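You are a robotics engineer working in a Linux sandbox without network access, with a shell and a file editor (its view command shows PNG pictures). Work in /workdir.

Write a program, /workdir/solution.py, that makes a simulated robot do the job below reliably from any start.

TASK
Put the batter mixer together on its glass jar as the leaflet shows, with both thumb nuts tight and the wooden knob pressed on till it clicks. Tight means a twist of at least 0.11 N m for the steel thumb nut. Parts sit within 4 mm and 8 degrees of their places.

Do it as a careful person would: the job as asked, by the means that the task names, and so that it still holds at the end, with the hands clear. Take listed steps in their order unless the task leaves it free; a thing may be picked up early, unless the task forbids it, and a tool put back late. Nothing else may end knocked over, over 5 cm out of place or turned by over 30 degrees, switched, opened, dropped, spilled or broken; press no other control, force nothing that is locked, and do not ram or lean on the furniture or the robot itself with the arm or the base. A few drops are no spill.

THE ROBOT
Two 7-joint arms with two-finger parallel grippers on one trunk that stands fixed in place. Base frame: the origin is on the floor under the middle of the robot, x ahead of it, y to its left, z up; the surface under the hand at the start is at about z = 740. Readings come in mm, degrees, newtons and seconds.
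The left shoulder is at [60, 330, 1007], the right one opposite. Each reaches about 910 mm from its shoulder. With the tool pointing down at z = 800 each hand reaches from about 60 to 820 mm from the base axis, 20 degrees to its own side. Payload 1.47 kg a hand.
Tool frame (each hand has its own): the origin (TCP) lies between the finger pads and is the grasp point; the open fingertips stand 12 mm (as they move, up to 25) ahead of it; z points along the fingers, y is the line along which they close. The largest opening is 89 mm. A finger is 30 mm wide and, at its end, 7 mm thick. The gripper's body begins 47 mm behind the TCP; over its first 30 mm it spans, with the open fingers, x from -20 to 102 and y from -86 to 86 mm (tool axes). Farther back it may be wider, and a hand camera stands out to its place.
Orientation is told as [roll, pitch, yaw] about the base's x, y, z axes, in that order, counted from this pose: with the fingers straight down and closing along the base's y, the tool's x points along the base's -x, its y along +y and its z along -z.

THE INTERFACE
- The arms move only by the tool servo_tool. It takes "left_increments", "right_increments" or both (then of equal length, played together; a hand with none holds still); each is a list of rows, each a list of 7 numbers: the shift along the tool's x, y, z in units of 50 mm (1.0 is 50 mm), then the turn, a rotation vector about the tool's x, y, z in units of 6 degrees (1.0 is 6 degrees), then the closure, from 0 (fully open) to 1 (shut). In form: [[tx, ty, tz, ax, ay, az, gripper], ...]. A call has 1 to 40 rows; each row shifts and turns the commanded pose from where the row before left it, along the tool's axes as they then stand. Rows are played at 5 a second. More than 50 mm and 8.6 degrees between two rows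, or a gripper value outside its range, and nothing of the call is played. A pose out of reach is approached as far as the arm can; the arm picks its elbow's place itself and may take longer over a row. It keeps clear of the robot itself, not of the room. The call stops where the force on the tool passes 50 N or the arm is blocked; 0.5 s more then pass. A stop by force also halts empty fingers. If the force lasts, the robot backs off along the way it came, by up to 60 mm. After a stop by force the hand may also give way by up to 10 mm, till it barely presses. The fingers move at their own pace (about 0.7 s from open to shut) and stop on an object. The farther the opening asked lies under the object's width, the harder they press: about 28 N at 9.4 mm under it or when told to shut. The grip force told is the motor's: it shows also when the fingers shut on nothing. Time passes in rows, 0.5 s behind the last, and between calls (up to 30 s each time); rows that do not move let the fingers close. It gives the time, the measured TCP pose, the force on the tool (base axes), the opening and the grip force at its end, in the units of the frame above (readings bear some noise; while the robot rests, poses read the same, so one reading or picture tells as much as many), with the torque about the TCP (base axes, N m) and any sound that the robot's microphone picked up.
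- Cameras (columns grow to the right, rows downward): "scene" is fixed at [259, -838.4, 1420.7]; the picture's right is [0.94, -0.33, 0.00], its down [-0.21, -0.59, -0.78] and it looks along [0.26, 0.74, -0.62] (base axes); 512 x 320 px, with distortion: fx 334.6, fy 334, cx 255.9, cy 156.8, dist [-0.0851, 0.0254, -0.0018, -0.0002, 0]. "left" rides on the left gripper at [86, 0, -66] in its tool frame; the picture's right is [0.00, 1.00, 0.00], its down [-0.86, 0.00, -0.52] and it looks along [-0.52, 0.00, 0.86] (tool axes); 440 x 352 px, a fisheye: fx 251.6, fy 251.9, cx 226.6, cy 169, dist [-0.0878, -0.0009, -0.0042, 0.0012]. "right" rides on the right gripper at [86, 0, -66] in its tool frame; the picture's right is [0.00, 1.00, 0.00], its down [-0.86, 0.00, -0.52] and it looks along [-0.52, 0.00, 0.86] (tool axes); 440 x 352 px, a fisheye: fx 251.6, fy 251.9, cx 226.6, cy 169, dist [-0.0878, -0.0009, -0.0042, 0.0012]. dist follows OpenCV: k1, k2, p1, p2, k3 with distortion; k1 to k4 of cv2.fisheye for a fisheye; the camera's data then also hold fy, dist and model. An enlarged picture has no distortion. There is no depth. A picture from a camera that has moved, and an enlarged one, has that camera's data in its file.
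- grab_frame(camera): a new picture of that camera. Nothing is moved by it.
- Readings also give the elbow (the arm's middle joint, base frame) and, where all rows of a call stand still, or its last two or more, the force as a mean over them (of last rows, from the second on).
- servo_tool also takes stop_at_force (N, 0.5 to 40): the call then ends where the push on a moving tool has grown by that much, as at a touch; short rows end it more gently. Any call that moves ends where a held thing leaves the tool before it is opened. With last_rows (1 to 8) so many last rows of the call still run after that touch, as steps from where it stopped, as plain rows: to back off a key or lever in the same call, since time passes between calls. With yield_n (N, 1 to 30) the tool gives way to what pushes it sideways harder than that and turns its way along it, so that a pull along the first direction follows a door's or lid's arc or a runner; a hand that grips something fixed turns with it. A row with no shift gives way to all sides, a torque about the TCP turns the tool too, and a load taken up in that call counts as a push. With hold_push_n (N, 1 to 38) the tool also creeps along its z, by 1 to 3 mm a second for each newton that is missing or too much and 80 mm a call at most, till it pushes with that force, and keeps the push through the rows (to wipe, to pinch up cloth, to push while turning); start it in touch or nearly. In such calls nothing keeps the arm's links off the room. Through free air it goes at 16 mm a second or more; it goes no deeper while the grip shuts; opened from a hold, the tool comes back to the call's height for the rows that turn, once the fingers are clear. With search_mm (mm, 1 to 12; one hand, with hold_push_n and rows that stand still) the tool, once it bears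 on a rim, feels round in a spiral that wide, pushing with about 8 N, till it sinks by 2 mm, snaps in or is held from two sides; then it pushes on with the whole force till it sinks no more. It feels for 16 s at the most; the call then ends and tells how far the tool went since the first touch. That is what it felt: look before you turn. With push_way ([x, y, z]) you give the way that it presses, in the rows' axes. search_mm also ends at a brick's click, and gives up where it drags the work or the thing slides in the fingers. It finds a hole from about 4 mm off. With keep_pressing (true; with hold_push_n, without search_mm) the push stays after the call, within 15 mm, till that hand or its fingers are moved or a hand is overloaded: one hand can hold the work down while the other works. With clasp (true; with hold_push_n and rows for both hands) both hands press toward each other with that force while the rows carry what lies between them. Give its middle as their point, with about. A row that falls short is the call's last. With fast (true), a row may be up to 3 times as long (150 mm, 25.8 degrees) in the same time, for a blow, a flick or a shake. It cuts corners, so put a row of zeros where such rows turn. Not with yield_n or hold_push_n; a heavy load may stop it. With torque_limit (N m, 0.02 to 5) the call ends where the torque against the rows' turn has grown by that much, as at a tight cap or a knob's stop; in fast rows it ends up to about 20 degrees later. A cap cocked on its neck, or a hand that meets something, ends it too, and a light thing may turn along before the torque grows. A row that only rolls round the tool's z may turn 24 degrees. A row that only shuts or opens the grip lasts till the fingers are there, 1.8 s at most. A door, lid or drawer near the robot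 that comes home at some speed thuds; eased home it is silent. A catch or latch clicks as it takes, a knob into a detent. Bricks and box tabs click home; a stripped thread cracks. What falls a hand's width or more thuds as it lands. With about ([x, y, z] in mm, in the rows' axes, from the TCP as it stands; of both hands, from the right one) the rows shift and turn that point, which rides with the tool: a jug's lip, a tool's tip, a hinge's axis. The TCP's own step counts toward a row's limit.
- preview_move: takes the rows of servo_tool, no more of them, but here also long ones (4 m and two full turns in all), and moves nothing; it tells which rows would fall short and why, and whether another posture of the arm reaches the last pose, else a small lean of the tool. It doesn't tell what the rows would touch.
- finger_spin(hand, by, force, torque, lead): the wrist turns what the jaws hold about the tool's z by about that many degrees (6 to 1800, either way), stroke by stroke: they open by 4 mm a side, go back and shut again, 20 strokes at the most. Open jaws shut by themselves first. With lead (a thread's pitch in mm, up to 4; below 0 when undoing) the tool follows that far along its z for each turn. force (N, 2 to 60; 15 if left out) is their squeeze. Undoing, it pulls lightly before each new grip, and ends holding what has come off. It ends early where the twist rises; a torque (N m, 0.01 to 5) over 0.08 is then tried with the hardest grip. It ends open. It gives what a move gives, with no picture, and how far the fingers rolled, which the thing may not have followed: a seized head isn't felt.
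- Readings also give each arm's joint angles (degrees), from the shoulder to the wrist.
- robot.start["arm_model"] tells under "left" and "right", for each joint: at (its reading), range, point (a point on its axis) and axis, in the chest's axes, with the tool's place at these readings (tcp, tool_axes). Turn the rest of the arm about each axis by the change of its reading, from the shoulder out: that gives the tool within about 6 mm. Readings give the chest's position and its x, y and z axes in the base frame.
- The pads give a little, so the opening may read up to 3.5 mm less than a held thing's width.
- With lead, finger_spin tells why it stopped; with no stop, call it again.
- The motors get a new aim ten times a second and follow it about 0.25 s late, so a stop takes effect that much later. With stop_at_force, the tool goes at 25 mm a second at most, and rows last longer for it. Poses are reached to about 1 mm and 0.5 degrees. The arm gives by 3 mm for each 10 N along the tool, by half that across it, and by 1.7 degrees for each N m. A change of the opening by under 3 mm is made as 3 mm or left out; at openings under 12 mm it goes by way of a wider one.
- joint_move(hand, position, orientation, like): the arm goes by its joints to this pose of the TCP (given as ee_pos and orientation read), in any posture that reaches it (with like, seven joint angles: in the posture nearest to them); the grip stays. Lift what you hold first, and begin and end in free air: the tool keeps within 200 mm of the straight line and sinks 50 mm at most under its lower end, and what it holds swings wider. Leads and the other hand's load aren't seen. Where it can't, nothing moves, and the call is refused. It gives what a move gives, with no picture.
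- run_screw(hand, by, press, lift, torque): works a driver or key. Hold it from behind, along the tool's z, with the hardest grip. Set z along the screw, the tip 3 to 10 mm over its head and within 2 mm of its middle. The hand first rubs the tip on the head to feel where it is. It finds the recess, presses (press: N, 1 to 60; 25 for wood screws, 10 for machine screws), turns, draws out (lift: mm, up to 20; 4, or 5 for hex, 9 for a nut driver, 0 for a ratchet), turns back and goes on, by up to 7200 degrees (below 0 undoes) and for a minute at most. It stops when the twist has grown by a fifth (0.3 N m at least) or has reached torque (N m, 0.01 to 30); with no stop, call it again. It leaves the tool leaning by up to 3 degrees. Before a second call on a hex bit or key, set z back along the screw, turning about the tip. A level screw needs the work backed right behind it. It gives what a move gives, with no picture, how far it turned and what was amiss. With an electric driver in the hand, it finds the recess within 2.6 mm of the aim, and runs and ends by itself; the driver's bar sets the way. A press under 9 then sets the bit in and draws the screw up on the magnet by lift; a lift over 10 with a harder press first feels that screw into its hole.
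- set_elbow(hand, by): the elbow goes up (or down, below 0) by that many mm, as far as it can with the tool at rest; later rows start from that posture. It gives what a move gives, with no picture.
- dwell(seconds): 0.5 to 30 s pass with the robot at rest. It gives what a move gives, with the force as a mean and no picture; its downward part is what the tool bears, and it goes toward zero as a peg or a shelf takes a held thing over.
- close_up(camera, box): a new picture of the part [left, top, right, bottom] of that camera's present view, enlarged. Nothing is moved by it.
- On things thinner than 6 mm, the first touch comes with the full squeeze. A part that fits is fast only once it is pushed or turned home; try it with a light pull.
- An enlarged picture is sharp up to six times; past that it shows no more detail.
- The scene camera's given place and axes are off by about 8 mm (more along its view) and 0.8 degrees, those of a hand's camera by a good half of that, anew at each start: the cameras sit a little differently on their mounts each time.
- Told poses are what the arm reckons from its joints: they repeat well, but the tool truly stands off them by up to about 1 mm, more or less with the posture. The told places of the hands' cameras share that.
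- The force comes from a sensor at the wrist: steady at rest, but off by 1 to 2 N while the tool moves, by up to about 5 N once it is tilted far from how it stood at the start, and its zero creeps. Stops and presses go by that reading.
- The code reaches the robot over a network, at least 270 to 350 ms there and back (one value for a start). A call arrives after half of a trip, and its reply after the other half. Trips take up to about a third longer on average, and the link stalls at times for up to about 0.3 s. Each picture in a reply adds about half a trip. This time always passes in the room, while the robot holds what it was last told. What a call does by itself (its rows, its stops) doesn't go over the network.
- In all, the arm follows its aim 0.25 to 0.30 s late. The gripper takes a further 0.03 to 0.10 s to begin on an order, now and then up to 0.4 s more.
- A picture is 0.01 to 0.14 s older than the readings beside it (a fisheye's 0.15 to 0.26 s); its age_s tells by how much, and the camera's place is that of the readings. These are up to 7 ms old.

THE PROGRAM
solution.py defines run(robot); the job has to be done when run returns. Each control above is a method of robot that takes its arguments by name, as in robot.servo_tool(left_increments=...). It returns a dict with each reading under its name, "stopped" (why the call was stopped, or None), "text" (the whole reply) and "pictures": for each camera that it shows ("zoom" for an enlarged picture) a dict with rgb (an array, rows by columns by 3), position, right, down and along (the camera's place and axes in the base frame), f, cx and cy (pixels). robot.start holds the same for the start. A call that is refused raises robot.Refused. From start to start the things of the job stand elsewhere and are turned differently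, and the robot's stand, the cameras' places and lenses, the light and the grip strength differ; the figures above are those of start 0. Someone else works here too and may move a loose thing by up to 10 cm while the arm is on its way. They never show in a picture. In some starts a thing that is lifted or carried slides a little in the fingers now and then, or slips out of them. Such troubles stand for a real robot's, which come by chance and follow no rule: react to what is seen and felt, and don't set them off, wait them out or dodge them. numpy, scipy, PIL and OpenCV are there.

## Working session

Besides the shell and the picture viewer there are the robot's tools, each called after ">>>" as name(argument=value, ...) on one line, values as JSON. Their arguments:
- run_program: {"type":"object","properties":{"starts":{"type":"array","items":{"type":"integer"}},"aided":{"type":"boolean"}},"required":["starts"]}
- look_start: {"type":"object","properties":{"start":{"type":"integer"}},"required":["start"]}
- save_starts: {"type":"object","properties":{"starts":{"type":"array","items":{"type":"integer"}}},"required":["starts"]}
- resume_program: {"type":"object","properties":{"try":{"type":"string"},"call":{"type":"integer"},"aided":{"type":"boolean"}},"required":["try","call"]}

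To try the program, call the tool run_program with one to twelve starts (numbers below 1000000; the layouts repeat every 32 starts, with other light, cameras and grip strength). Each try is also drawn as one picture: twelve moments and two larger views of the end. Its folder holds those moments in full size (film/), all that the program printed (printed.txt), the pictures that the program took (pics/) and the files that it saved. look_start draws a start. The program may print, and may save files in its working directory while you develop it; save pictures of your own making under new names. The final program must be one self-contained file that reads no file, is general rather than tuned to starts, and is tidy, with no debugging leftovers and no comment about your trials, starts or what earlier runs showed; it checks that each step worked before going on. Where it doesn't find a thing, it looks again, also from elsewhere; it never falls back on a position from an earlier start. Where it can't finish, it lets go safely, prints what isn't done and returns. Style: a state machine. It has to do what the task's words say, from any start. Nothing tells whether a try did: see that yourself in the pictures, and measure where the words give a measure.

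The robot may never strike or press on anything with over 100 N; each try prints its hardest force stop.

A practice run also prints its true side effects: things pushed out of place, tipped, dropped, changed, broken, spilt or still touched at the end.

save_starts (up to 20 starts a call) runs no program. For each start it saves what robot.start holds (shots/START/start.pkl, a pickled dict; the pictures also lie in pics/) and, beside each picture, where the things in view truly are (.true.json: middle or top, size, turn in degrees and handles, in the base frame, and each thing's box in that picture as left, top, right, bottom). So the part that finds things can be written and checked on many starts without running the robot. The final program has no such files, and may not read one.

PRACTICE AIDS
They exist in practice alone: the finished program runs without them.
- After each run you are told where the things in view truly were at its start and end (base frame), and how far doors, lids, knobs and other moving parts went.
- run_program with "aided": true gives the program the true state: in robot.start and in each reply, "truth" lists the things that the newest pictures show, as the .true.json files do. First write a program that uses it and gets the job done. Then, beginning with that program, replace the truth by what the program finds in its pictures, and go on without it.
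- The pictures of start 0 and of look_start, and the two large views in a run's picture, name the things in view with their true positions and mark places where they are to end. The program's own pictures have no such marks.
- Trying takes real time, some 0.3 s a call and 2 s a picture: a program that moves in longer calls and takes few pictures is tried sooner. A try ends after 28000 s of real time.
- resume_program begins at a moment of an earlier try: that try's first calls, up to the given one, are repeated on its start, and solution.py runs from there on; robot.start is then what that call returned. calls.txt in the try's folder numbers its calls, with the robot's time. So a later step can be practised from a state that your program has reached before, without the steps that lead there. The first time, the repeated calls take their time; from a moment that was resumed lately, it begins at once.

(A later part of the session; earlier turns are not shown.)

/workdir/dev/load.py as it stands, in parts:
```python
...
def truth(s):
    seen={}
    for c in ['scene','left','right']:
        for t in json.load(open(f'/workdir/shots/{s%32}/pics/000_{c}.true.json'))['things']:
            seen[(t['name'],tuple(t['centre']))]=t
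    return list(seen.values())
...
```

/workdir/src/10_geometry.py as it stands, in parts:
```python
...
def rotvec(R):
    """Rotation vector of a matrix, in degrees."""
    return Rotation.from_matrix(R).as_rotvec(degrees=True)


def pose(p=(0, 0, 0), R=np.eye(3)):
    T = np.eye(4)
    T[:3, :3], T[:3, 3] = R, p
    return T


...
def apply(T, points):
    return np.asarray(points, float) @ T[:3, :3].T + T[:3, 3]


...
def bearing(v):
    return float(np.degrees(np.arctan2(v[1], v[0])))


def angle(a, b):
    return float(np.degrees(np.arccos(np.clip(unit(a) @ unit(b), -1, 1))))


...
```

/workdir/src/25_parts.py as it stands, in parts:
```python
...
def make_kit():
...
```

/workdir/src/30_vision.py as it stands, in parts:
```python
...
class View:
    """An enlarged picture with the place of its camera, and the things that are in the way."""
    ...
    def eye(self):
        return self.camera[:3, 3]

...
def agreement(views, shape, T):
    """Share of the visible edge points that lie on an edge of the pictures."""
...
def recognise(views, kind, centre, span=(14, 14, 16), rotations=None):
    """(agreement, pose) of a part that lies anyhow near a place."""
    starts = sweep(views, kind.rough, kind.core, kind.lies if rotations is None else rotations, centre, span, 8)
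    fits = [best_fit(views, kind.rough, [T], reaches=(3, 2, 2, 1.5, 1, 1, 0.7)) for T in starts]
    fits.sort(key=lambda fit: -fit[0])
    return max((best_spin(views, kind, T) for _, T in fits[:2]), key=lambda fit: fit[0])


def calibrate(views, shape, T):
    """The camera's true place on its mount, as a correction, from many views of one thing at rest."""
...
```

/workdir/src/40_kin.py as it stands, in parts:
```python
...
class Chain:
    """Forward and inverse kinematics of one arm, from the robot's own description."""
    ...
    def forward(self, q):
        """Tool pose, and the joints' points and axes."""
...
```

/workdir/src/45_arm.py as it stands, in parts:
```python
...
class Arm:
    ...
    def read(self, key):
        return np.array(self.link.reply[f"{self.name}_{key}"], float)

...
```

```bash
cd /workdir && cat src/40_kin.py src/45_arm.py dev/load.py dev/x_survey.py dev/t_det.py
```

```text
# ---------------------------------------------------------------- kinematics

class Chain:
    """Forward and inverse kinematics of one arm, from the robot's own description."""

    def __init__(self, model, chest):
        self.at = np.array(model["at"])
        self.low, self.high = np.array(model["range"]).T
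        self.points = apply(chest, model["point"])
        self.axes = unit(np.array(model["axis"]) @ chest[:3, :3].T)
        self.tool = chest @ pose(model["tcp"], frame(model["tool_axes"][2], model["tool_axes"][0]))
        self.shoulder = self.points[0]

    def forward(self, q):
        """Tool pose, and the joints' points and axes."""
        R, p = np.eye(3), np.zeros(3)
        points, axes = np.empty((7, 3)), np.empty((7, 3))
        for i, change in enumerate(np.radians(q - self.at)):
            points[i], axes[i] = R @ self.points[i] + p, R @ self.axes[i]
            R = R @ cv2.Rodrigues(self.axes[i] * change)[0]
            p = points[i] - R @ self.points[i]
        return pose(p, R) @ self.tool, points, axes

    def strain(self, q):
        """How awkward a posture is, and the slope of that."""
        easy = np.array([20, 10, 0, 95, 0, 75, 0])
        weight = np.array([0.3, 0.3, 0.8, 0.3, 0.3, 0.3, 0.1]) / 90 ** 2
        over = np.maximum(q - self.high + 35, 0) - np.maximum(self.low + 35 - q, 0)
        cost = weight @ (q - easy) ** 2 + over @ over / 25 ** 2
        return cost, 2 * weight * (q - easy) + 2 * over / 25 ** 2

    def descend(self, T, q, relax=True):
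        """Posture for T found from q, or None. With relax the elbow is eased on the way."""
        q = np.array(q, float)
        for step in range(60):
            now, points, axes = self.forward(q)
            error = np.r_[(T[:3, 3] - now[:3, 3]) / 300,
                          cv2.Rodrigues(T[:3, :3] @ now[:3, :3].T)[0].ravel()]
            J = np.vstack([np.cross(axes, now[:3, 3] - points).T / 300, axes.T])
            back = J.T @ np.linalg.inv(J @ J.T + (1e-4 + 0.02 * min(error @ error, 1)) * np.eye(6))
            dq = np.degrees(back @ error)
            if relax and step < 40:
                dq -= np.clip((np.eye(7) - back @ J) @ self.strain(q)[1] * 1500, -6, 6)
            if norm(error) < 1e-3 and np.abs(dq).max() < 0.3:
                return q
            q = np.clip(q + dq * min(1, 25 / np.abs(dq).max()), self.low + 4, self.high - 4)
        return None

    def postures(self, T):
        """Postures that reach T with the elbow up."""
        wrist = T[:3, 3] - 200 * T[:3, 2] - self.shoulder
        swing = bearing(wrist) * self.axes[0, 2]
        found = []
        for roll, bend in ((0, 75), (70, 75), (-70, 75), (0, -40)):
            q = np.array([swing, 15, 0, 95, roll, bend, 0], float)
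            now = self.forward(q)
            spin = bearing(now[0][:3, :3].T @ T[:3, 0]) * np.sign(now[2][6] @ now[0][:3, 2])
            for q[6] in {np.clip(spin, -160, 160), np.clip(spin - 360 * np.sign(spin), -160, 160)}:
                if abs(wrap(q[6] - spin)) < 60:
                    end = self.descend(T, q)
                    if end is not None and all(np.abs(end - f).max() > 15 for f in found):
                        found.append(end)
        return [q for q in found if self.forward(q)[1][3, 2] > self.shoulder[2] + 20]
# ---------------------------------------------------------------- one arm

TOOL_AT_REST = np.diag([-1.0, 1.0, -1.0])
FULL_GAP = 88.8


def tip_length(gap):
    """How far the fingertips stand ahead of the TCP."""
    return float(np.interp(gap, [0, 8, 22, 36, 53, 71, 89], [24.2, 25, 25, 24.4, 22.4, 18.3, 12.3]))


class Trouble(Exception):
    """A step did not work out as planned."""


class Arm:
    def __init__(self, link, name):
        start = link.reply
        self.link, self.name = link, name
        self.chain = Chain(start["arm_model"][name], pose(start["chest position"], np.array(start["chest axes"]).T))
        self.lens = start["pictures"][name]
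        self.mount = inv(self.tool) @ camera_pose(self.lens)
        self.correction = np.eye(4)
        self.aim, self.closure = self.tool, 0.0

    def read(self, key):
        return np.array(self.link.reply[f"{self.name}_{key}"], float)

    @property
    def tool(self):
        R = Rotation.from_euler("xyz", self.read("orientation"), degrees=True).as_matrix()
        return pose(self.read("ee_pos"), R @ TOOL_AT_REST)

    @property
    def gap(self):
        return float(self.read("finger_gap"))

    def swing(self, T, q):
        """Go to T by the joints."""
        angles = Rotation.from_matrix(T[:3, :3] @ TOOL_AT_REST).as_euler("xyz", degrees=True)
        self.link.call("joint_move", hand=self.name, position=T[:3, 3].tolist(),
                       orientation=angles.tolist(), like=q.tolist())
        self.aim = T

    def line(self, T, step=40.0, rest=0, **options):
        """Move the commanded pose straight to T. Gives the reason if the move was stopped."""
        shift, spin = T[:3, 3] - self.aim[:3, 3], rotvec(self.aim[:3, :3].T @ T[:3, :3])
        count = min(int(max(norm(shift) / step, norm(spin) / min(8, 2 + step / 2))) + 1, 40 - rest)
        rows = [[*(shift @ self.aim[:3, :3] @ turn(spin, norm(spin) * i / count) / count / 50),
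                 *(spin / count / 6), self.closure] for i in range(count)]
        rows += [[0] * 6 + [self.closure]] * rest
        stopped = self.link.call("servo_tool", **{f"{self.name}_increments": np.array(rows).tolist()}, **options)
        self.aim = self.tool if stopped else T
        return stopped

    def look(self, point, radius):
        """Enlarged picture of the ball round a point."""
        local = apply(inv(self.tool @ self.mount @ self.correction), point)
        flat = local[:2] / local[2]
        half = radius / local[2] * np.sqrt(1 + flat ** 2)
        corners = lens_project(self.lens, np.array([[*(flat + half * s), 1] for s in ((-1, 0), (0, -1), (1, 0), (0, 1))]))
        box = [corners[0, 0], corners[1, 1], corners[2, 0], corners[3, 1]]
        self.link.call("close_up", camera=self.name, box=[float(v) for v in box])
        return View(self.link.picture, self.name, self.correction)


class Link:
    """The robot and its latest readings."""

    def __init__(self, robot):
        self.robot, self.reply, self.picture = robot, dict(robot.start), None

    def call(self, control, **arguments):
        reply = getattr(self.robot, control)(**arguments)
        self.reply.update(reply)
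        self.picture = reply["pictures"].get("zoom")
        return reply["stopped"]
import glob,pickle,time,json,os,sys
for _f in sorted(glob.glob('/workdir/src/*.py')): exec(compile(open(_f).read(),_f,'exec'),globals())
np.set_printoptions(precision=2,suppress=True,linewidth=170)
def truth(s):
    seen={}
    for c in ['scene','left','right']:
        for t in json.load(open(f'/workdir/shots/{s%32}/pics/000_{c}.true.json'))['things']:
            seen[(t['name'],tuple(t['centre']))]=t
    return list(seen.values())
def sheet(name,ims,n=4):
    ims=list(ims)
    while len(ims)%n: ims.append(ims[0]*0)
    cv2.imwrite(name,np.vstack([np.hstack(ims[i:i+n]) for i in range(0,len(ims),n)])[:,:,::-1])
import pickle,json
def run(robot):
    link=Link(robot);A={h:Arm(link,h) for h in('left','right')}
    th={}
    def note():
        for t in link.reply.get('truth') or []: th[t['name'],tuple(t['centre'])]=t
    note()
    def go(a,T):
        qs=a.chain.postures(T)
        if not qs: print('no ik',T[:3,3]);return False
        q=min(qs,key=lambda q:a.chain.strain(q)[0])
        try: a.swing(T,q)
        except robot.Refused as e: print('refused',e);return False
        return True
    for h,s in(('left',1),('right',-1)): go(A[h],pose([330,480*s,1100],downward(0)))
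    tiles=[];loc=[]
    for h,s,ys in(('left',1,(500,250,0)),('right',-1,(-500,-250))):
        a=A[h];first=True
        for i,y in enumerate(ys):
            for x in (265,515,765)[::1-2*(i%2)]:
                eye=np.array([np.clip(x,400,600),np.clip(y,-450,450),1160.])
                R=downward(0,16+np.degrees(np.arctan2(x-eye[0],400)));T=pose(eye-R@a.mount[:3,3],R)
                if first: go(a,T);first=False
                a.line(T,rest=1)
                if norm(a.tool[:3,3]-T[:3,3])>3: print('short',T[:3,3],a.tool[:3,3]);a.aim=a.tool
                a.look(np.array([x,y,760.]),155);tiles.append((h,(x,y),link.picture,a.tool));note()
        go(a,pose([330,480*s,1100],downward(0)))
    jar=[t for t in th.values() if 'jar' in t['name']][0]['centre']
    odd=[t for t in th.values() if ('knob' in t['name'] and t['tilt'] not in(80,81)) or (not any(k in t['name'] for k in('knob','beater')) and t['tilt']>5)]
    for t in odd:
        c=np.array(t['centre']);h='right' if c[1]<60 else 'left';a=A[h];first=True
        for side,lean in ((-60,0),(60,0),(0,31),(150,0)) if c[0]<jar[0] else ((0,40),(100,0),(-100,0),(170,0)):
            R=downward(side,lean);al=R@a.mount[:3,2]
            T=pose(c-al*250-R@a.mount[:3,3],R);T=shifted(T,-al*max(0,900-T[2,3])/-al[2])
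            if go(a,shifted(T,[0,0,50])):
                a.line(T,rest=1);a.look(c,max(t['size'])*.56+10);loc.append((h,t,link.picture,a.tool));a.line(shifted(T,[0,0,50]))
    pickle.dump(dict(tiles=tiles,loc=loc,truth=list(th.values())),open('out.pkl','wb'))
exec(open('/workdir/dev/load.py').read())
t0=time.time();K=make_kit();print('kit',time.time()-t0)
NM={'jar':'jar','beater':'beater','plate':'plate','brass gear':'brass','red gear':'red','bridge':'bridge','thumb nut':'nut','crank':'green crank','knob':'knob'}
st={}
for f in sys.argv[1:]:
    d=pickle.load(open(f+'/out.pkl','rb'));S=Survey(740);S.stencils=st;t0=time.time()
    for h,tile,p,tool in d['tiles']: S.add(tile,View(p,h,np.eye(4)))
    xy=map_xy();line=f[-8:]
    allowed=(xy[...,0]<700)&(xy[...,0]>300)&(abs(xy[...,1])<300)
    for n,k in K.items():
        tt=[t for t in d['truth'] if NM[n] in t['name']]
        sp=S.spots(k,allowed,len(tt)+1)
        es=[min(norm(s[1]-t['centre'][:2]) for t in tt) for s in sp]
        bad=any(e>14 for e in es[:-1])
        line+=f" | {'**' if bad else ''}{n[:5]} "+','.join(f'{s[0]*100:.0f}'+(f'({e:.0f})' if bad else '') for s,e in zip(sp,es))
        if n=='jar':
            J=pose([*sp[0][1],752],sp[0][2]);loc=(xy-J[:2,3])@J[:2,:2]
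            allowed=(abs(loc[...,0])<540)&(loc[...,1]>-240)&(loc[...,1]<300)
            L=S.leaflet(J)
            lt=[t for t in d['truth'] if 'leaf' in t['name']]
            if L is not None:
                a,b=L;nrm=unit([b[1]-a[1],a[0]-b[0]]);nrm*=np.sign(nrm[0])
                allowed&=~(((xy-a)@nrm>-8)&(abs((xy-(a+b)/2)@unit(b-a))<norm(b-a)/2+60))
                if lt:
                    t=lt[0];R=turn(Z,t['yaw']);e=[apply(inv(pose(t['centre'],R)),[*p,873])[:2]+[0,96.5] for p in L];line+=f' L{np.round(e).astype(int).tolist()}'
                else: line+=f' L{norm(a-b):.0f}'
            else: line+=' **NOLEAF'
    print(line,f'{time.time()-t0:.0f}s')
```

View /workdir/runs/004_start0/leaf.png

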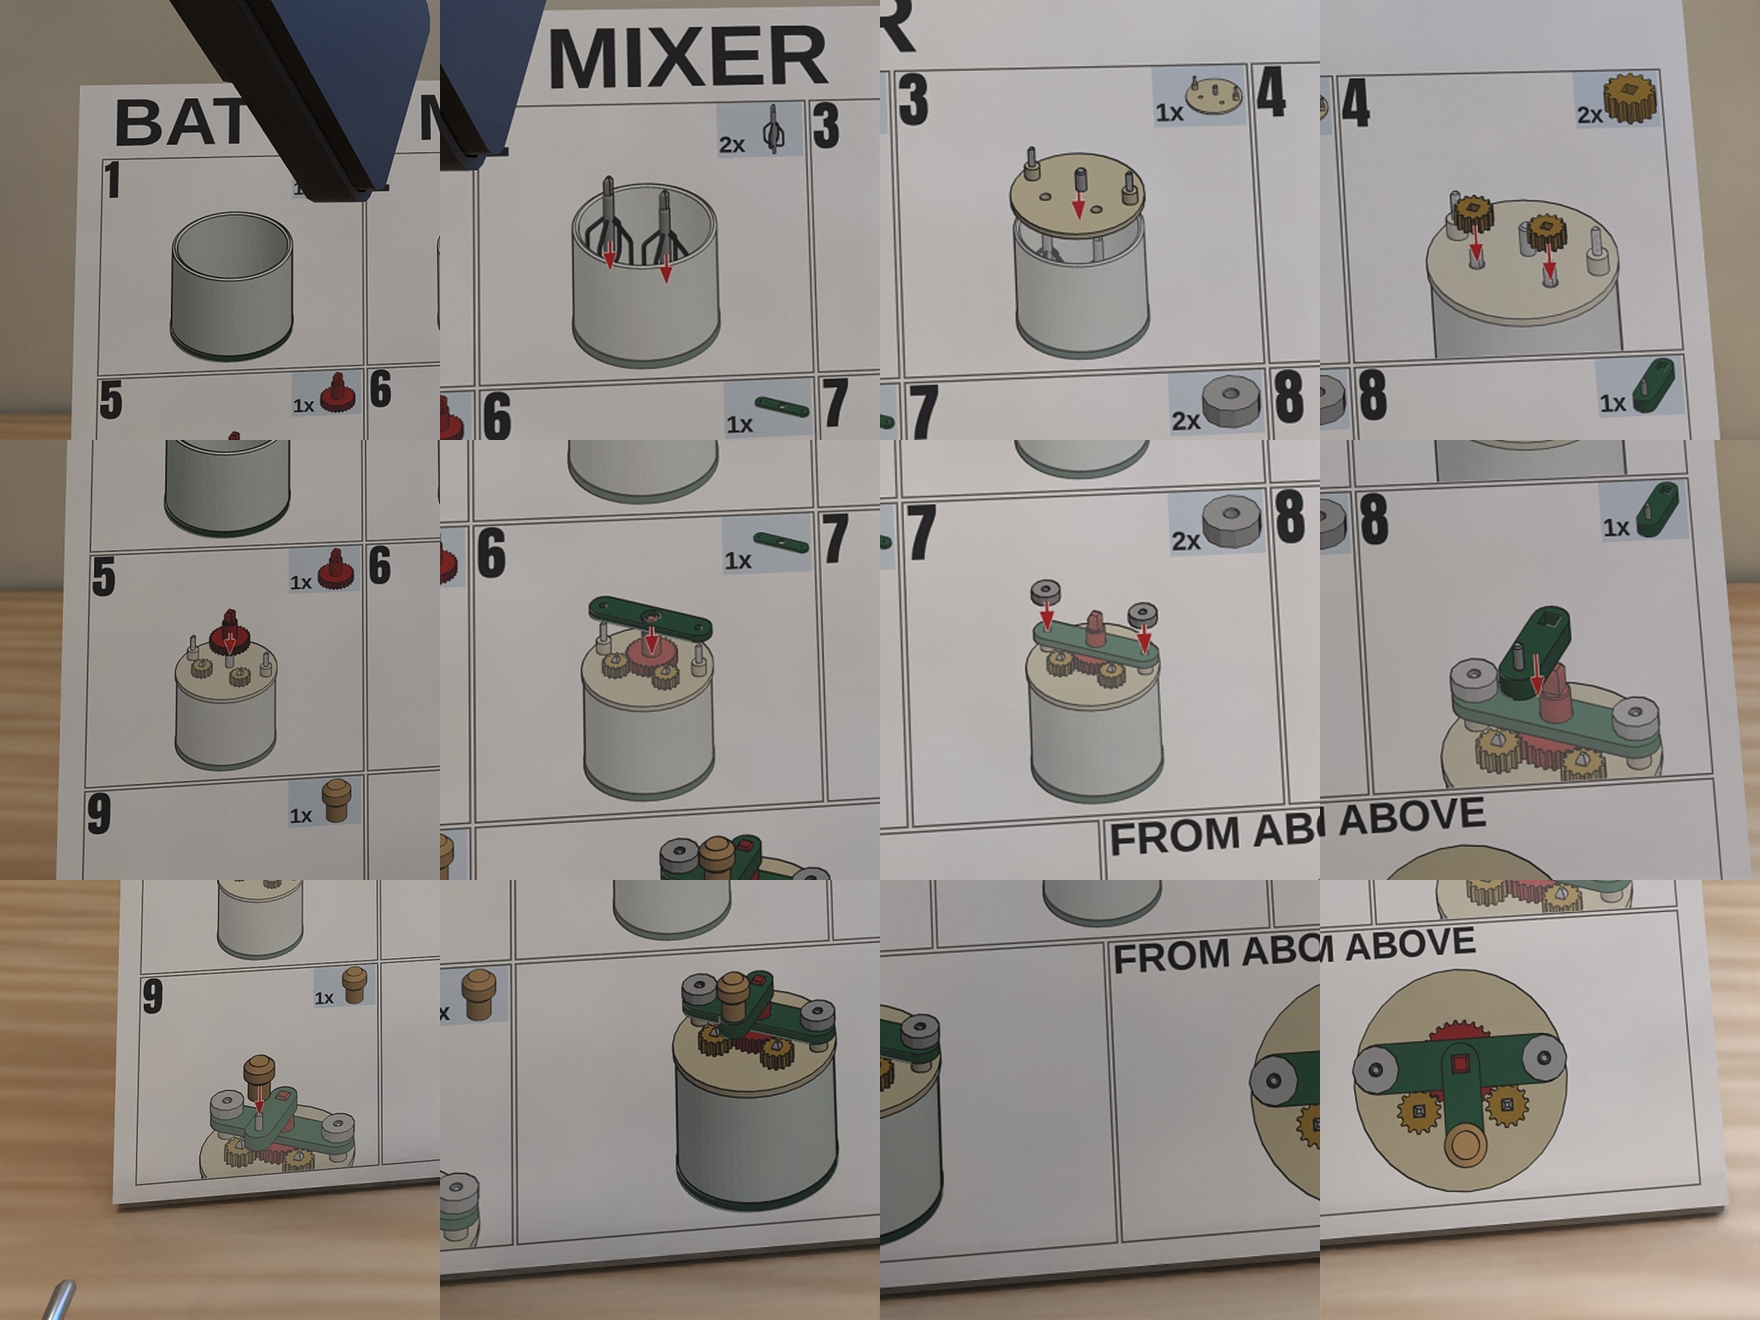

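View /workdir/dev/m.png

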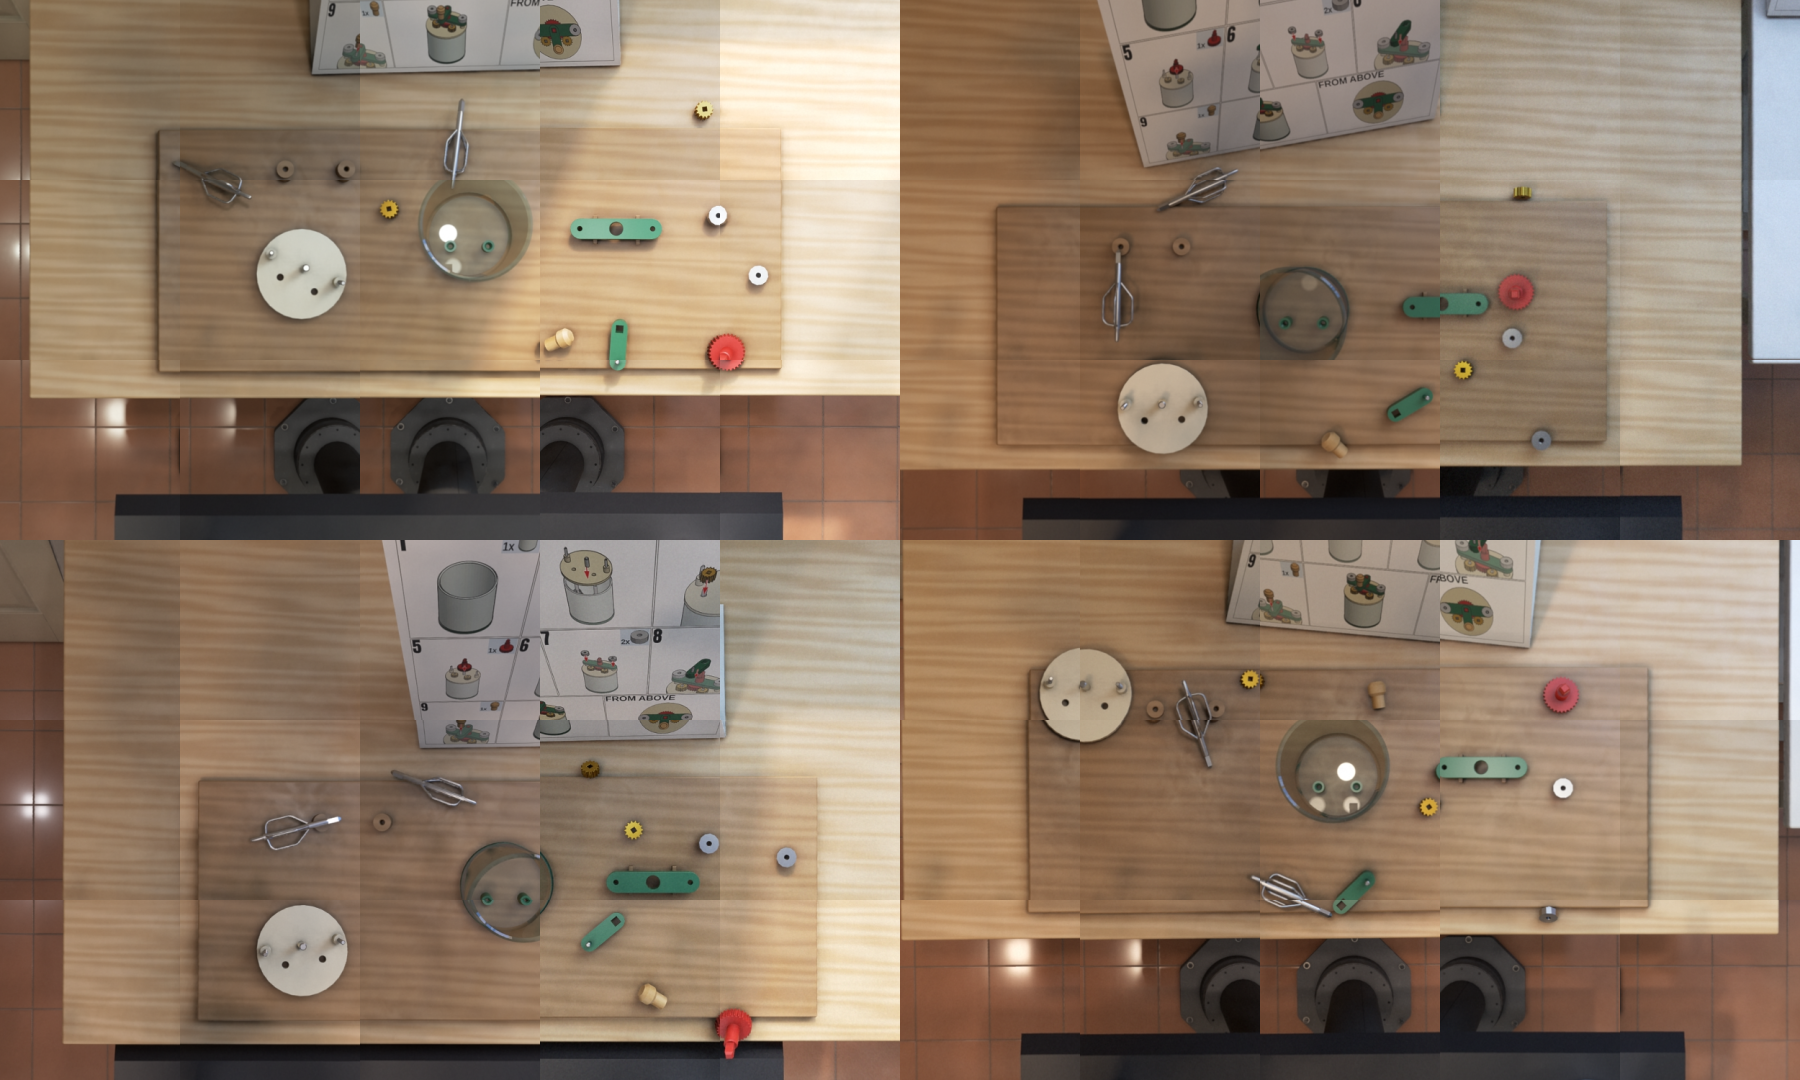

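```bash
cd /workdir && cat dev/t_mos.py dev/x_cal.py dev/cad.py | head -150; python3 -c "
exec(open('dev/load.py').read())
for t in truth(0): print(t)
"
```

```text
exec(open('/workdir/dev/load.py').read())
ims=[]
for s in (47,55,52,45):
    d=pickle.load(open(f'runs/008_start{s}/out.pkl','rb'))
    M=np.zeros((750,1250,3),np.uint8)
    for h,(x,y),p,tool in d['tiles']:
        v=View(p,tool,np.eye(4));g=np.arange(250)-124.5
        U,V=np.meshgrid(-g,-g);P=np.stack([x+V,y+U,0*U+763],-1);u=v.project(P)
        im=sample(v.rgb,u);im[~v.inside(u,0)]=0
        M[765-x:765-x+250,500-y:500-y+250]=im
    ims.append(cv2.resize(M,None,fx=.72,fy=.72,interpolation=cv2.INTER_AREA))
print([round(p['f']) for h,_,p,_ in d['tiles']])
sheet('dev/m.png',ims,2)
import pickle,json
def run(robot):
    link=Link(robot);A={h:Arm(link,h) for h in('left','right')}
    th=robot.start['truth']
    def go(a,T):
        qs=a.chain.postures(T)
        if not qs: print('no ik',T[:3,3]);return False
        q=min(qs,key=lambda q:a.chain.strain(q)[0])
        try: a.swing(T,q)
        except robot.Refused as e: print('refused',e);return False
        p0=a.tool[:3,3]-T[:3,3];link.call('dwell',seconds=.5)
        print(np.round(q),np.round(a.read('joint angles')-q),np.round(p0,2),np.round(a.tool[:3,3]-T[:3,3],2),link.reply['time_s'])
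        return True
    for h,s in(('left',1),('right',-1)): go(A[h],pose([330,480*s,1100],downward(0)))
    out=[]
    for h,s,names in(('left',1,['plate','beater','crank','jar']),('right',-1,['bridge','brass','red','nut','knob','jar'])):
        a=A[h]
        for n in names:
            t=[t for t in th if n in t['name']][0];c=np.array(t['centre']);rad=max(t['size'])*.56+6
            V=[(0,31,200),(90,15,190),(-90,15,190),(170,0,200),(45,0,190),(-45,-10,210)]
            if n in('plate','bridge'): V+=[(0,0,200),(0,31,300),(135,25,260),(-135,25,220)]
            if n=='jar': V=[(0,31,260),(90,15,260),(-90,15,260),(0,0,280)];rad=78
            for side,lean,d in V:
                R=downward(side,lean);al=R@a.mount[:3,2]
                T=pose(c-al*d-R@a.mount[:3,3],R)
                if T[2,3]<(915 if n=='jar' or norm(T[:2,3]-[565,-80])<150 else 835): 
                    T[:3,3]-=al*((915 if n=='jar' or norm(T[:2,3]-[565,-80])<150 else 835)-T[2,3])/-al[2]
                a.aim=a.tool;a.line(shifted(a.tool,[0,0,max(0,960-a.tool[2,3])]))
                if go(a,shifted(T,[0,0,max(0,960-T[2,3])])):
                    a.line(T,rest=2)
                    v=a.look(c,rad);out.append((h,n,t,link.picture,a.tool))
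        a.line(shifted(a.tool,[0,0,60]));go(a,pose([330,480*s,1100],downward(0)))
    pickle.dump((out,{h:A[h].mount for h in A}),open('out.pkl','wb'))
exec(open('/workdir/dev/load.py').read())
from scipy.optimize import least_squares
def B_plate(p):
    s=Shape(2.5).solid([ring(p['R'],0,n=p['_n'],phase=p['ph']),ring(p['R'],6,n=p['_n'],phase=p['ph'])],True)
    for k in(-1,1):
        s.hole(ring(p['hr'],6,(k*p['hx'],p['hy']),24))
        s.round([(p['sr'],6),(p['sr'],p['sz'])],(k*p['px'],p['py']),caps=(False,True))
        s.round([(p['tr'],p['sz']),(p['tr'],p['tz']-p['tc']),(p['tr2'],p['tz'])],(k*p['px'],p['py']),16,caps=(False,True))
    s.round([(p['cr'],6),(p['cr'],p['cz']-p['cc']),(p['cr2'],p['cz'])],(0,p['cy']),caps=(False,True))
    return s
P_plate=dict(R=63,_n=40,ph=0,hr=5,hx=26,hy=-15,sr=7.5,sz=20,px=50,py=10,tr=3,tz=46,tc=1.5,tr2=2,cr=5,cz=30,cc=1.5,cr2=3.5,cy=10)
def B_bridge(p):
    s=Shape(2).solid([slot(-p['L'],p['L'],p['W'],z) for z in(p['z0'],8)],True)
    for k in(-1,1): s.hole(ring(p['hr'],8,(k*p['hx'],0),24))
    return s.hole(ring(p['cr'],8,n=32))
P_bridge=dict(L=49,W=14,z0=0,hr=3.7,hx=50,cr=9.7)
def B_crank(p):
    s=Shape(1.5).solid([slot(-p['L'],p['L'],p['W'],z) for z in(0,p['H'])],True)
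    s.hole(square(p['sq'],p['H'],(p['sx'],0)))
    return s.round([(p['r'],p['H']),(p['r'],p['z']-p['c']),(p['r2'],p['z'])],(p['px'],0),caps=(False,True))
P_crank=dict(L=24,W=11,H=12,sq=10.5,sx=-24,r=3,z=30,c=1.2,r2=2,px=24)
def B_brass(p):
    s=Shape(.8).solid([teeth(14,p['root'],p['tip'],p['rw'],p['tw'],z,p['ph']) for z in(p['z0'],12)],True)
    return s.hole(square(p['sq'],12))
P_brass=dict(root=9.6,tip=11.6,rw=2.4,tw=1.1,ph=7,sq=6.4,z0=0)
def B_red(p):
    s=Shape(1.2).solid([teeth(p['_n'],p['root'],p['tip'],p['rw'],p['tw'],z,p['ph']) for z in(p['z0'],12)],True)
    s.round([(p['hr'],12),(p['hr'],p['hz']-p['hc']),(p['hr2'],p['hz'])],n=32,caps=(False,True))
    return s.solid([square(p['sq'],p['hz']),square(p['sq'],p['tz']-p['tc']),square(p['sq2'],p['tz'])],caps=(False,True))
P_red=dict(_n=30,root=21.8,tip=23.6,rw=2.6,tw=1.2,ph=1,z0=0,hr=8.5,hz=37,hc=1.5,hr2=7.5,sq=10,tz=54,tc=3,sq2=7)
def B_nut(p):
    s=Shape(1).solid([ring(p['R'],z,n=12,phase=p['_ph']) for z in(p['z0'],14)],True)
    return s.hole(ring(p['hr'],14,n=12,phase=p['_ph']))
P_nut=dict(R=13.5,_ph=0,z0=0,hr=3.9)
def B_knob(p):
    return Shape(1).round([(p['r0'],0),(p['r0'],p['z1']),(p['r1'],p['z2']),(p['r1'],p['z3']),(p['r2'],p['z4'])],n=32)
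P_knob=dict(r0=8.63,z1=17.1,r1=12.47,z2=21.03,z3=30.1,r2=8.1,z4=36.02)
def B_beater(p):
    s=Shape(2).round([(p['r00'],0),(p['r0'],p['z0']),(p['r0'],p['z1'])],n=16,caps=(True,False))
    s.round([(p['r1'],p['z1']),(p['r1'],p['z2'])],n=16)
    s.solid([square(p['sq'],p['z2']),square(p['sq'],p['z3']),square(p['sq2'],p['z4'])],caps=(False,True))
    path=np.array([[3.5,0,p['w0']],[p['wa'],0,p['w1']],[p['wr'],0,p['w2']],[p['wr'],0,p['w3']],[3.5,0,p['w4']]])
    for k in range(4): s.wire(path@turn(Z,90*k).T,p['w'])
    return s
P_beater=dict(r00=1,r0=2.5,z0=2.4,z1=19.1,r1=4,z2=107.9,sq=6.1,z3=121.2,sq2=2.5,z4=126.1,w0=22,wa=17,w1=24,wr=21,w2=29,w3=62,w4=81,w=1.3)
def B_jar(p):
    s=Shape(2)
    for k in(-1,1): s.round([(p['sr'],p['z0']),(p['sr'],p['sz'])],(k*p['sx'],p['sy']),caps=(False,True)).hole(ring(p['hr'],p['sz'],(k*p['sx'],p['sy']),24))
    s.hole(ring(p['R'],p['H'],n=64)).hole(ring(p['Ri'],p['H'],n=64)).hole(ring(p['Rb'],p['zb'],n=64))
    return s
P_jar=dict(sr=7.5,z0=5.1,sz=24.3,sx=26,sy=-15,hr=4.7,R=60,Ri=56,H=110,Rb=61,zb=5)
def draw(v,shape,T,col=(255,0,0),im=None):
    im=v.rgb.copy() if im is None else im
    for u in v.visible(shape,T)[1]: im[int(round(u[1])),int(round(u[0]))]=col
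    return im
def fit(views,build,p,T,free=(),cal=False,reaches=(4,3,2,1.5,1,.7,.5,.4,.3,.3),wobble=True):
    """joint fit: pose, dims, camera correction; per view small shift with prior"""
    p=dict(p);D=inv(views[0].told)@views[0].camera;nv=len(views);W=np.zeros((nv,3))
    for it,reach in enumerate(reaches):
        s=build(p);fr=list(free) if reach<=1.5 else []
        dS=[]
        for k in fr:
            s2=build({**p,k:p[k]+1e-3})
            if s2.edges.shape!=s.edges.shape: s2=build({**p,k:p[k]-1e-3});sg=-1
            else: sg=1
            dS.append(sg*(s2.edges[:,0]-s.edges[:,0])/1e-3)
        from scipy.spatial import cKDTree
        tree=cKDTree(s.edges[:,0]);N=12+len(fr)+3*nv;H=np.zeros((N,N));g=np.zeros(N);rs=[]
        for i,v in enumerate(views):
            v.camera=shifted(v.told@D,W[i])
            r,w,P,S=edge_terms(v,s,T,reach)
            if not len(r): continue
            idx=tree.query(apply(inv(T),P))[1]
            J=np.zeros((len(r),N));J[:,:3]=S;J[:,3:6]=np.cross(P-T[:3,3],S)
            if cal: J[:,6:9]=-S@v.camera[:3,:3];J[:,9:12]=-np.cross(P-v.eye,S)@v.camera[:3,:3]
            for j,d in enumerate(dS): J[:,12+j]=((d[idx]@T[:3,:3].T)*S).sum(1)
            if wobble: J[:,12+len(fr)+3*i:12+len(fr)+3*i+3]=-S
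            w=w/max(.15,reach/2)**2/3
            H+=J.T@(J*w[:,None]);g+=J.T@(w*r);rs.append(np.sqrt((w*r*r).sum()/w.sum()))
        pr=np.r_[[1e-3]*3,[1]*3,[1/4.**2]*3,[1/.008**2]*3,[.5]*len(fr),[1/.25**2]*(3*nv)]
        cur=np.r_[np.zeros(6),D[:3,3],np.radians(rotvec(D[:3,:3])),np.zeros(len(fr)),W.ravel()]
        if not cal: cur[6:12]=0
        x=np.linalg.solve(H+np.diag(pr),g-pr*cur)
        T=twist(x[:6],T[:3,3])@T;D=D@twist(x[6:12],np.zeros(3));W+=x[12+len(fr):].reshape(-1,3)
        for j,k in enumerate(fr): p[k]+=x[12+j]
    for i,v in enumerate(views): v.camera=shifted(v.told@D,W[i])
    return p,T,D,W,np.array(rs)
def show(p): return ' '.join(f'{k}={v:.2f}' for k,v in p.items())
{'name': 'wire beater', 'centre': [600.0, 112.0, 771.0], 'size': [45.0, 45.0, 126.0], 'yaw': -89.0, 'tilt': 106, 'foot_top_z': [732.0, 811.0], 'box': [373, 165, 388, 214]}
{'name': 'wire beater', 'centre': [661.0, 49.0, 771.0], 'size': [45.0, 45.0, 126.0], 'yaw': -81.0, 'tilt': 106, 'foot_top_z': [732.0, 811.0], 'box': [347, 187, 365, 233]}
{'name': 'cream gear plate', 'centre': [454.0, 204.0, 775.0], 'size': [126.0, 126.0, 46.0], 'yaw': 150.0, 'tilt': 0, 'foot_top_z': [752.0, 798.0], 'box': [399, 110, 437, 161]}
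{'name': 'small brass gear', 'centre': [629.0, -327.0, 758.0], 'size': [23.0, 23.0, 12.0], 'yaw': 141.0, 'tilt': 0, 'foot_top_z': [752.0, 764.0], 'box': [200, 196, 211, 208]}
{'name': 'small brass gear', 'centre': [610.0, -276.0, 758.0], 'size': [23.0, 23.0, 12.0], 'yaw': 177.0, 'tilt': 0, 'foot_top_z': [752.0, 764.0], 'box': [222, 189, 235, 201]}
{'name': 'large red gear', 'centre': [580.0, -392.0, 779.0], 'size': [47.0, 47.0, 54.0], 'yaw': -116.0, 'tilt': 0, 'foot_top_z': [752.0, 806.0], 'box': [162, 173, 186, 200]}
{'name': 'green bridge', 'centre': [570.0, -280.0, 764.0], 'size': [126.0, 28.0, 8.0], 'yaw': -90.0, 'tilt': 0, 'foot_top_z': [760.0, 768.0], 'box': [196, 175, 258, 187]}
{'name': 'green crank', 'centre': [396.0, 2.0, 767.0], 'size': [70.0, 22.0, 30.0], 'yaw': -178.0, 'tilt': 0, 'foot_top_z': [752.0, 782.0], 'box': [355, 87, 376, 124]}
{'name': 'steel thumb nut', 'centre': [548.0, -495.0, 759.0], 'size': [27.0, 27.0, 14.0], 'yaw': 65.0, 'tilt': 0, 'foot_top_z': [752.0, 766.0], 'box': [120, 165, 133, 178]}
{'name': 'steel thumb nut', 'centre': [684.0, -435.0, 759.0], 'size': [27.0, 27.0, 14.0], 'yaw': -1.0, 'tilt': 0, 'foot_top_z': [752.0, 766.0], 'box': [156, 214, 168, 226]}
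{'name': 'wooden crank knob', 'centre': [488.0, -345.0, 764.0], 'size': [25.0, 25.0, 36.0], 'yaw': 107.0, 'tilt': 80, 'foot_top_z': [744.0, 783.0], 'box': [182, 135, 201, 155]}
{'name': 'glass mixer jar', 'centre': [565.0, -80.0, 807.0], 'size': [122.0, 122.0, 110.0], 'yaw': -90.0, 'tilt': 0, 'foot_top_z': [752.0, 862.0], 'box': [290, 150, 362, 232]}
{'name': 'oak parts board', 'centre': [545.0, -80.0, 754.0], 'size': [860.0, 340.0, 28.0], 'yaw': -90.0, 'tilt': 0, 'foot_top_z': [740.0, 768.0], 'box': [107, 91, 449, 222]}
```

```bash
cd /workdir && cat > dev/t_rec.py <<'EOF'
exec(open('/workdir/dev/load.py').read())
K=make_kit()
out,mounts=pickle.load(open('runs/007_start0/out.pkl','rb'))
D0=pickle.load(open('dev/D0.pkl','rb'))
NM={'jar':'jar','beater':'beater','plate':'plate','brass':'brass gear','red':'red gear','bridge':'bridge','nut':'thumb nut','crank':'crank','knob':'knob'}
D={}
for h,n in(('left','plate'),('right','bridge')):
    V=[View(p,h,np.eye(4)) for hh,nn,t,p,tool in out if (hh,nn)==(h,n)];t=[t for hh,nn,t,p,tool in out if (hh,nn)==(h,n)][0]
    t0=time.time();a,T=recognise(V[:1],K[n],np.array([*t['centre'][:2],762.]));print(n,a,T[:3,3],time.time()-t0)
    D[h],T,w=calibrate(V,K[n].shape,T);print(D[h][:3,3],rotvec(D[h][:3,:3]),T[:3,3],w,agreement(V,K[n].shape,T),time.time()-t0)
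print(D0)
for h,n in dict.fromkeys((o[0],o[1]) for o in out):
    V=[View(p,h,D[h]) for hh,nn,t,p,tool in out if (hh,nn)==(h,n)];t=[t for hh,nn,t,p,tool in out if (hh,nn)==(h,n)][0]
    k=K[NM[n]]
    for pair in((0,1),(1,2),(0,len(V)-1)):
        t0=time.time();a,T=recognise([V[i] for i in pair],k,np.array([*t['centre'][:2],762.])+[4,-5,0])
        print(h,n,pair,'%.2f'%a,apply(T,k.core),'tilt %.1f'%angle(T[:3,2],Z),'zb %.1f xb %.1f'%(bearing(T[:3,2]),bearing(T[:3,0])),t['centre'],t['yaw'],t['tilt'],'%.1fs'%(time.time()-t0))
EOF
python3 dev/t_rec.py; python3 - <<'EOF'
exec(open('/workdir/dev/load.py').read())
s=pickle.load(open('/workdir/shots/0/start.pkl','rb'))
for h in('left','right'):
    m=s['arm_model'][h];c=Chain(m,pose(s['chest position'],np.array(s['chest axes']).T))
    T,P,A=c.forward(np.array([0,0,0,90,0,90,0.]));print(m['range']);print(np.c_[P,A]);print(T)
EOF
```

```text
plate 0.21724027444735577 [455.17 204.33 742.92] 0.16668319702148438
[-0.31 -0.75 -1.59] [-0.18 -0.07  0.09] [454.26 202.24 756.67] 0.39172395916916486 0.5145471884062062 0.37651991844177246
bridge 0.8873508312774522 [ 571.78 -282.63  756.34] 0.09096360206604004
[-1.66  2.55 -3.83] [0.07 0.02 0.04] [ 569.48 -280.99  760.  ] 0.2358995076438282 0.911619945765471 0.22453975677490234
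{'left': array([[ 1.  , -0.  ,  0.  , -0.96],
       [ 0.  ,  1.  ,  0.01, -2.67],
       [-0.  , -0.01,  1.  , -1.86],
       [ 0.  ,  0.  ,  0.  ,  1.  ]]), 'right': array([[ 1.  , -0.  ,  0.  , -1.62],
       [ 0.  ,  1.  , -0.  ,  2.28],
       [-0.  ,  0.  ,  1.  , -3.31],
       [ 0.  ,  0.  ,  0.  ,  1.  ]])}
left plate (0, 1) 0.72 [454.29 201.95 763.  ] tilt 0.5 zb -73.6 xb 150.4 [454.0, 204.0, 775.0] 150.0 0 0.3s
left plate (1, 2) 0.59 [454.33 202.19 763.37] tilt 0.5 zb -53.9 xb 150.2 [454.0, 204.0, 775.0] 150.0 0 0.4s
left plate (0, 9) 0.71 [454.15 202.41 762.83] tilt 0.4 zb 99.0 xb 150.3 [454.0, 204.0, 775.0] 150.0 0 0.3s
left beater (0, 1) 0.53 [599.92 110.15 772.39] tilt 107.8 zb -179.3 xb 3.5 [600.0, 112.0, 771.0] -89.0 106 1.0s
left beater (1, 2) 0.50 [599.86 110.21 772.47] tilt 107.5 zb -179.5 xb -0.3 [600.0, 112.0, 771.0] -89.0 106 0.9s
left beater (0, 5) 0.49 [599.95 110.24 771.38] tilt 107.0 zb -179.4 xb 1.8 [600.0, 112.0, 771.0] -89.0 106 1.0s
left crank (0, 1) 0.62 [396.14   0.56 762.28] tilt 0.3 zb -148.2 xb -177.7 [396.0, 2.0, 767.0] -178.0 0 0.3s
left crank (1, 2) 0.68 [396.38   0.38 761.59] tilt 0.2 zb -17.0 xb -177.7 [396.0, 2.0, 767.0] -178.0 0 0.3s
left crank (0, 5) 0.70 [396.09   0.62 760.31] tilt 0.5 zb -159.0 xb -177.9 [396.0, 2.0, 767.0] -178.0 0 0.3s
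left jar (0, 1) 0.60 [565.58 -81.53 762.99] tilt 0.4 zb -172.4 xb -89.8 [565.0, -80.0, 807.0] -90.0 0 0.3s
[[-175.0, 175.0], [-116.0, 118.0], [-175.0, 175.0], [-3.0, 181.0], [-175.0, 175.0], [-95.0, 178.0], [-175.0, 175.0]]
[[  59.77  329.92 1006.9     0.      0.     -1.  ]
 [  59.77  329.92 1006.9    -0.      1.      0.  ]
 [  59.82  329.95 1299.93   -0.      0.     -1.  ]
 [ 112.29  329.98 1299.89   -0.      1.     -0.  ]
 [ 454.81  330.07 1377.3    -1.     -0.      0.  ]
 [ 454.81  330.07 1377.3    -0.      1.     -0.  ]
 [ 530.8   330.14 1280.3     0.     -0.      1.  ]]
[[   1.      0.     -0.    530.84]
 [   0.     -1.      0.    330.14]
 [  -0.     -0.     -1.   1130.5 ]
 [   0.      0.      0.      1.  ]]
[[-175.0, 175.0], [-116.0, 118.0], [-175.0, 175.0], [-3.0, 181.0], [-175.0, 175.0], [-95.0, 178.0], [-175.0, 175.0]]
[[  60.03 -330.08 1006.9     0.      0.      1.  ]
 [  60.03 -330.08 1006.9    -0.      1.      0.  ]
 [  60.01 -330.13 1299.93   -0.     -0.      1.  ]
 [ 112.48 -330.08 1299.91   -0.      1.      0.  ]
 [ 454.95 -330.   1377.46    1.      0.      0.  ]
 [ 454.95 -330.   1377.46   -0.      1.      0.  ]
 [ 531.01 -330.02 1280.44    0.      0.     -1.  ]]
[[   1.      0.      0.    531.12]
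 [   0.     -1.      0.   -329.98]
 [   0.     -0.     -1.   1130.64]
 [   0.      0.      0.      1.  ]]Traceback (most recent call last):
  File "/workdir/dev/t_rec.py", line 16, in <module>
    t0=time.time();a,T=recognise([V[i] for i in pair],k,np.array([*t['centre'][:2],762.])+[4,-5,0])
                                  ~^^^
IndexError: list index out of range
```

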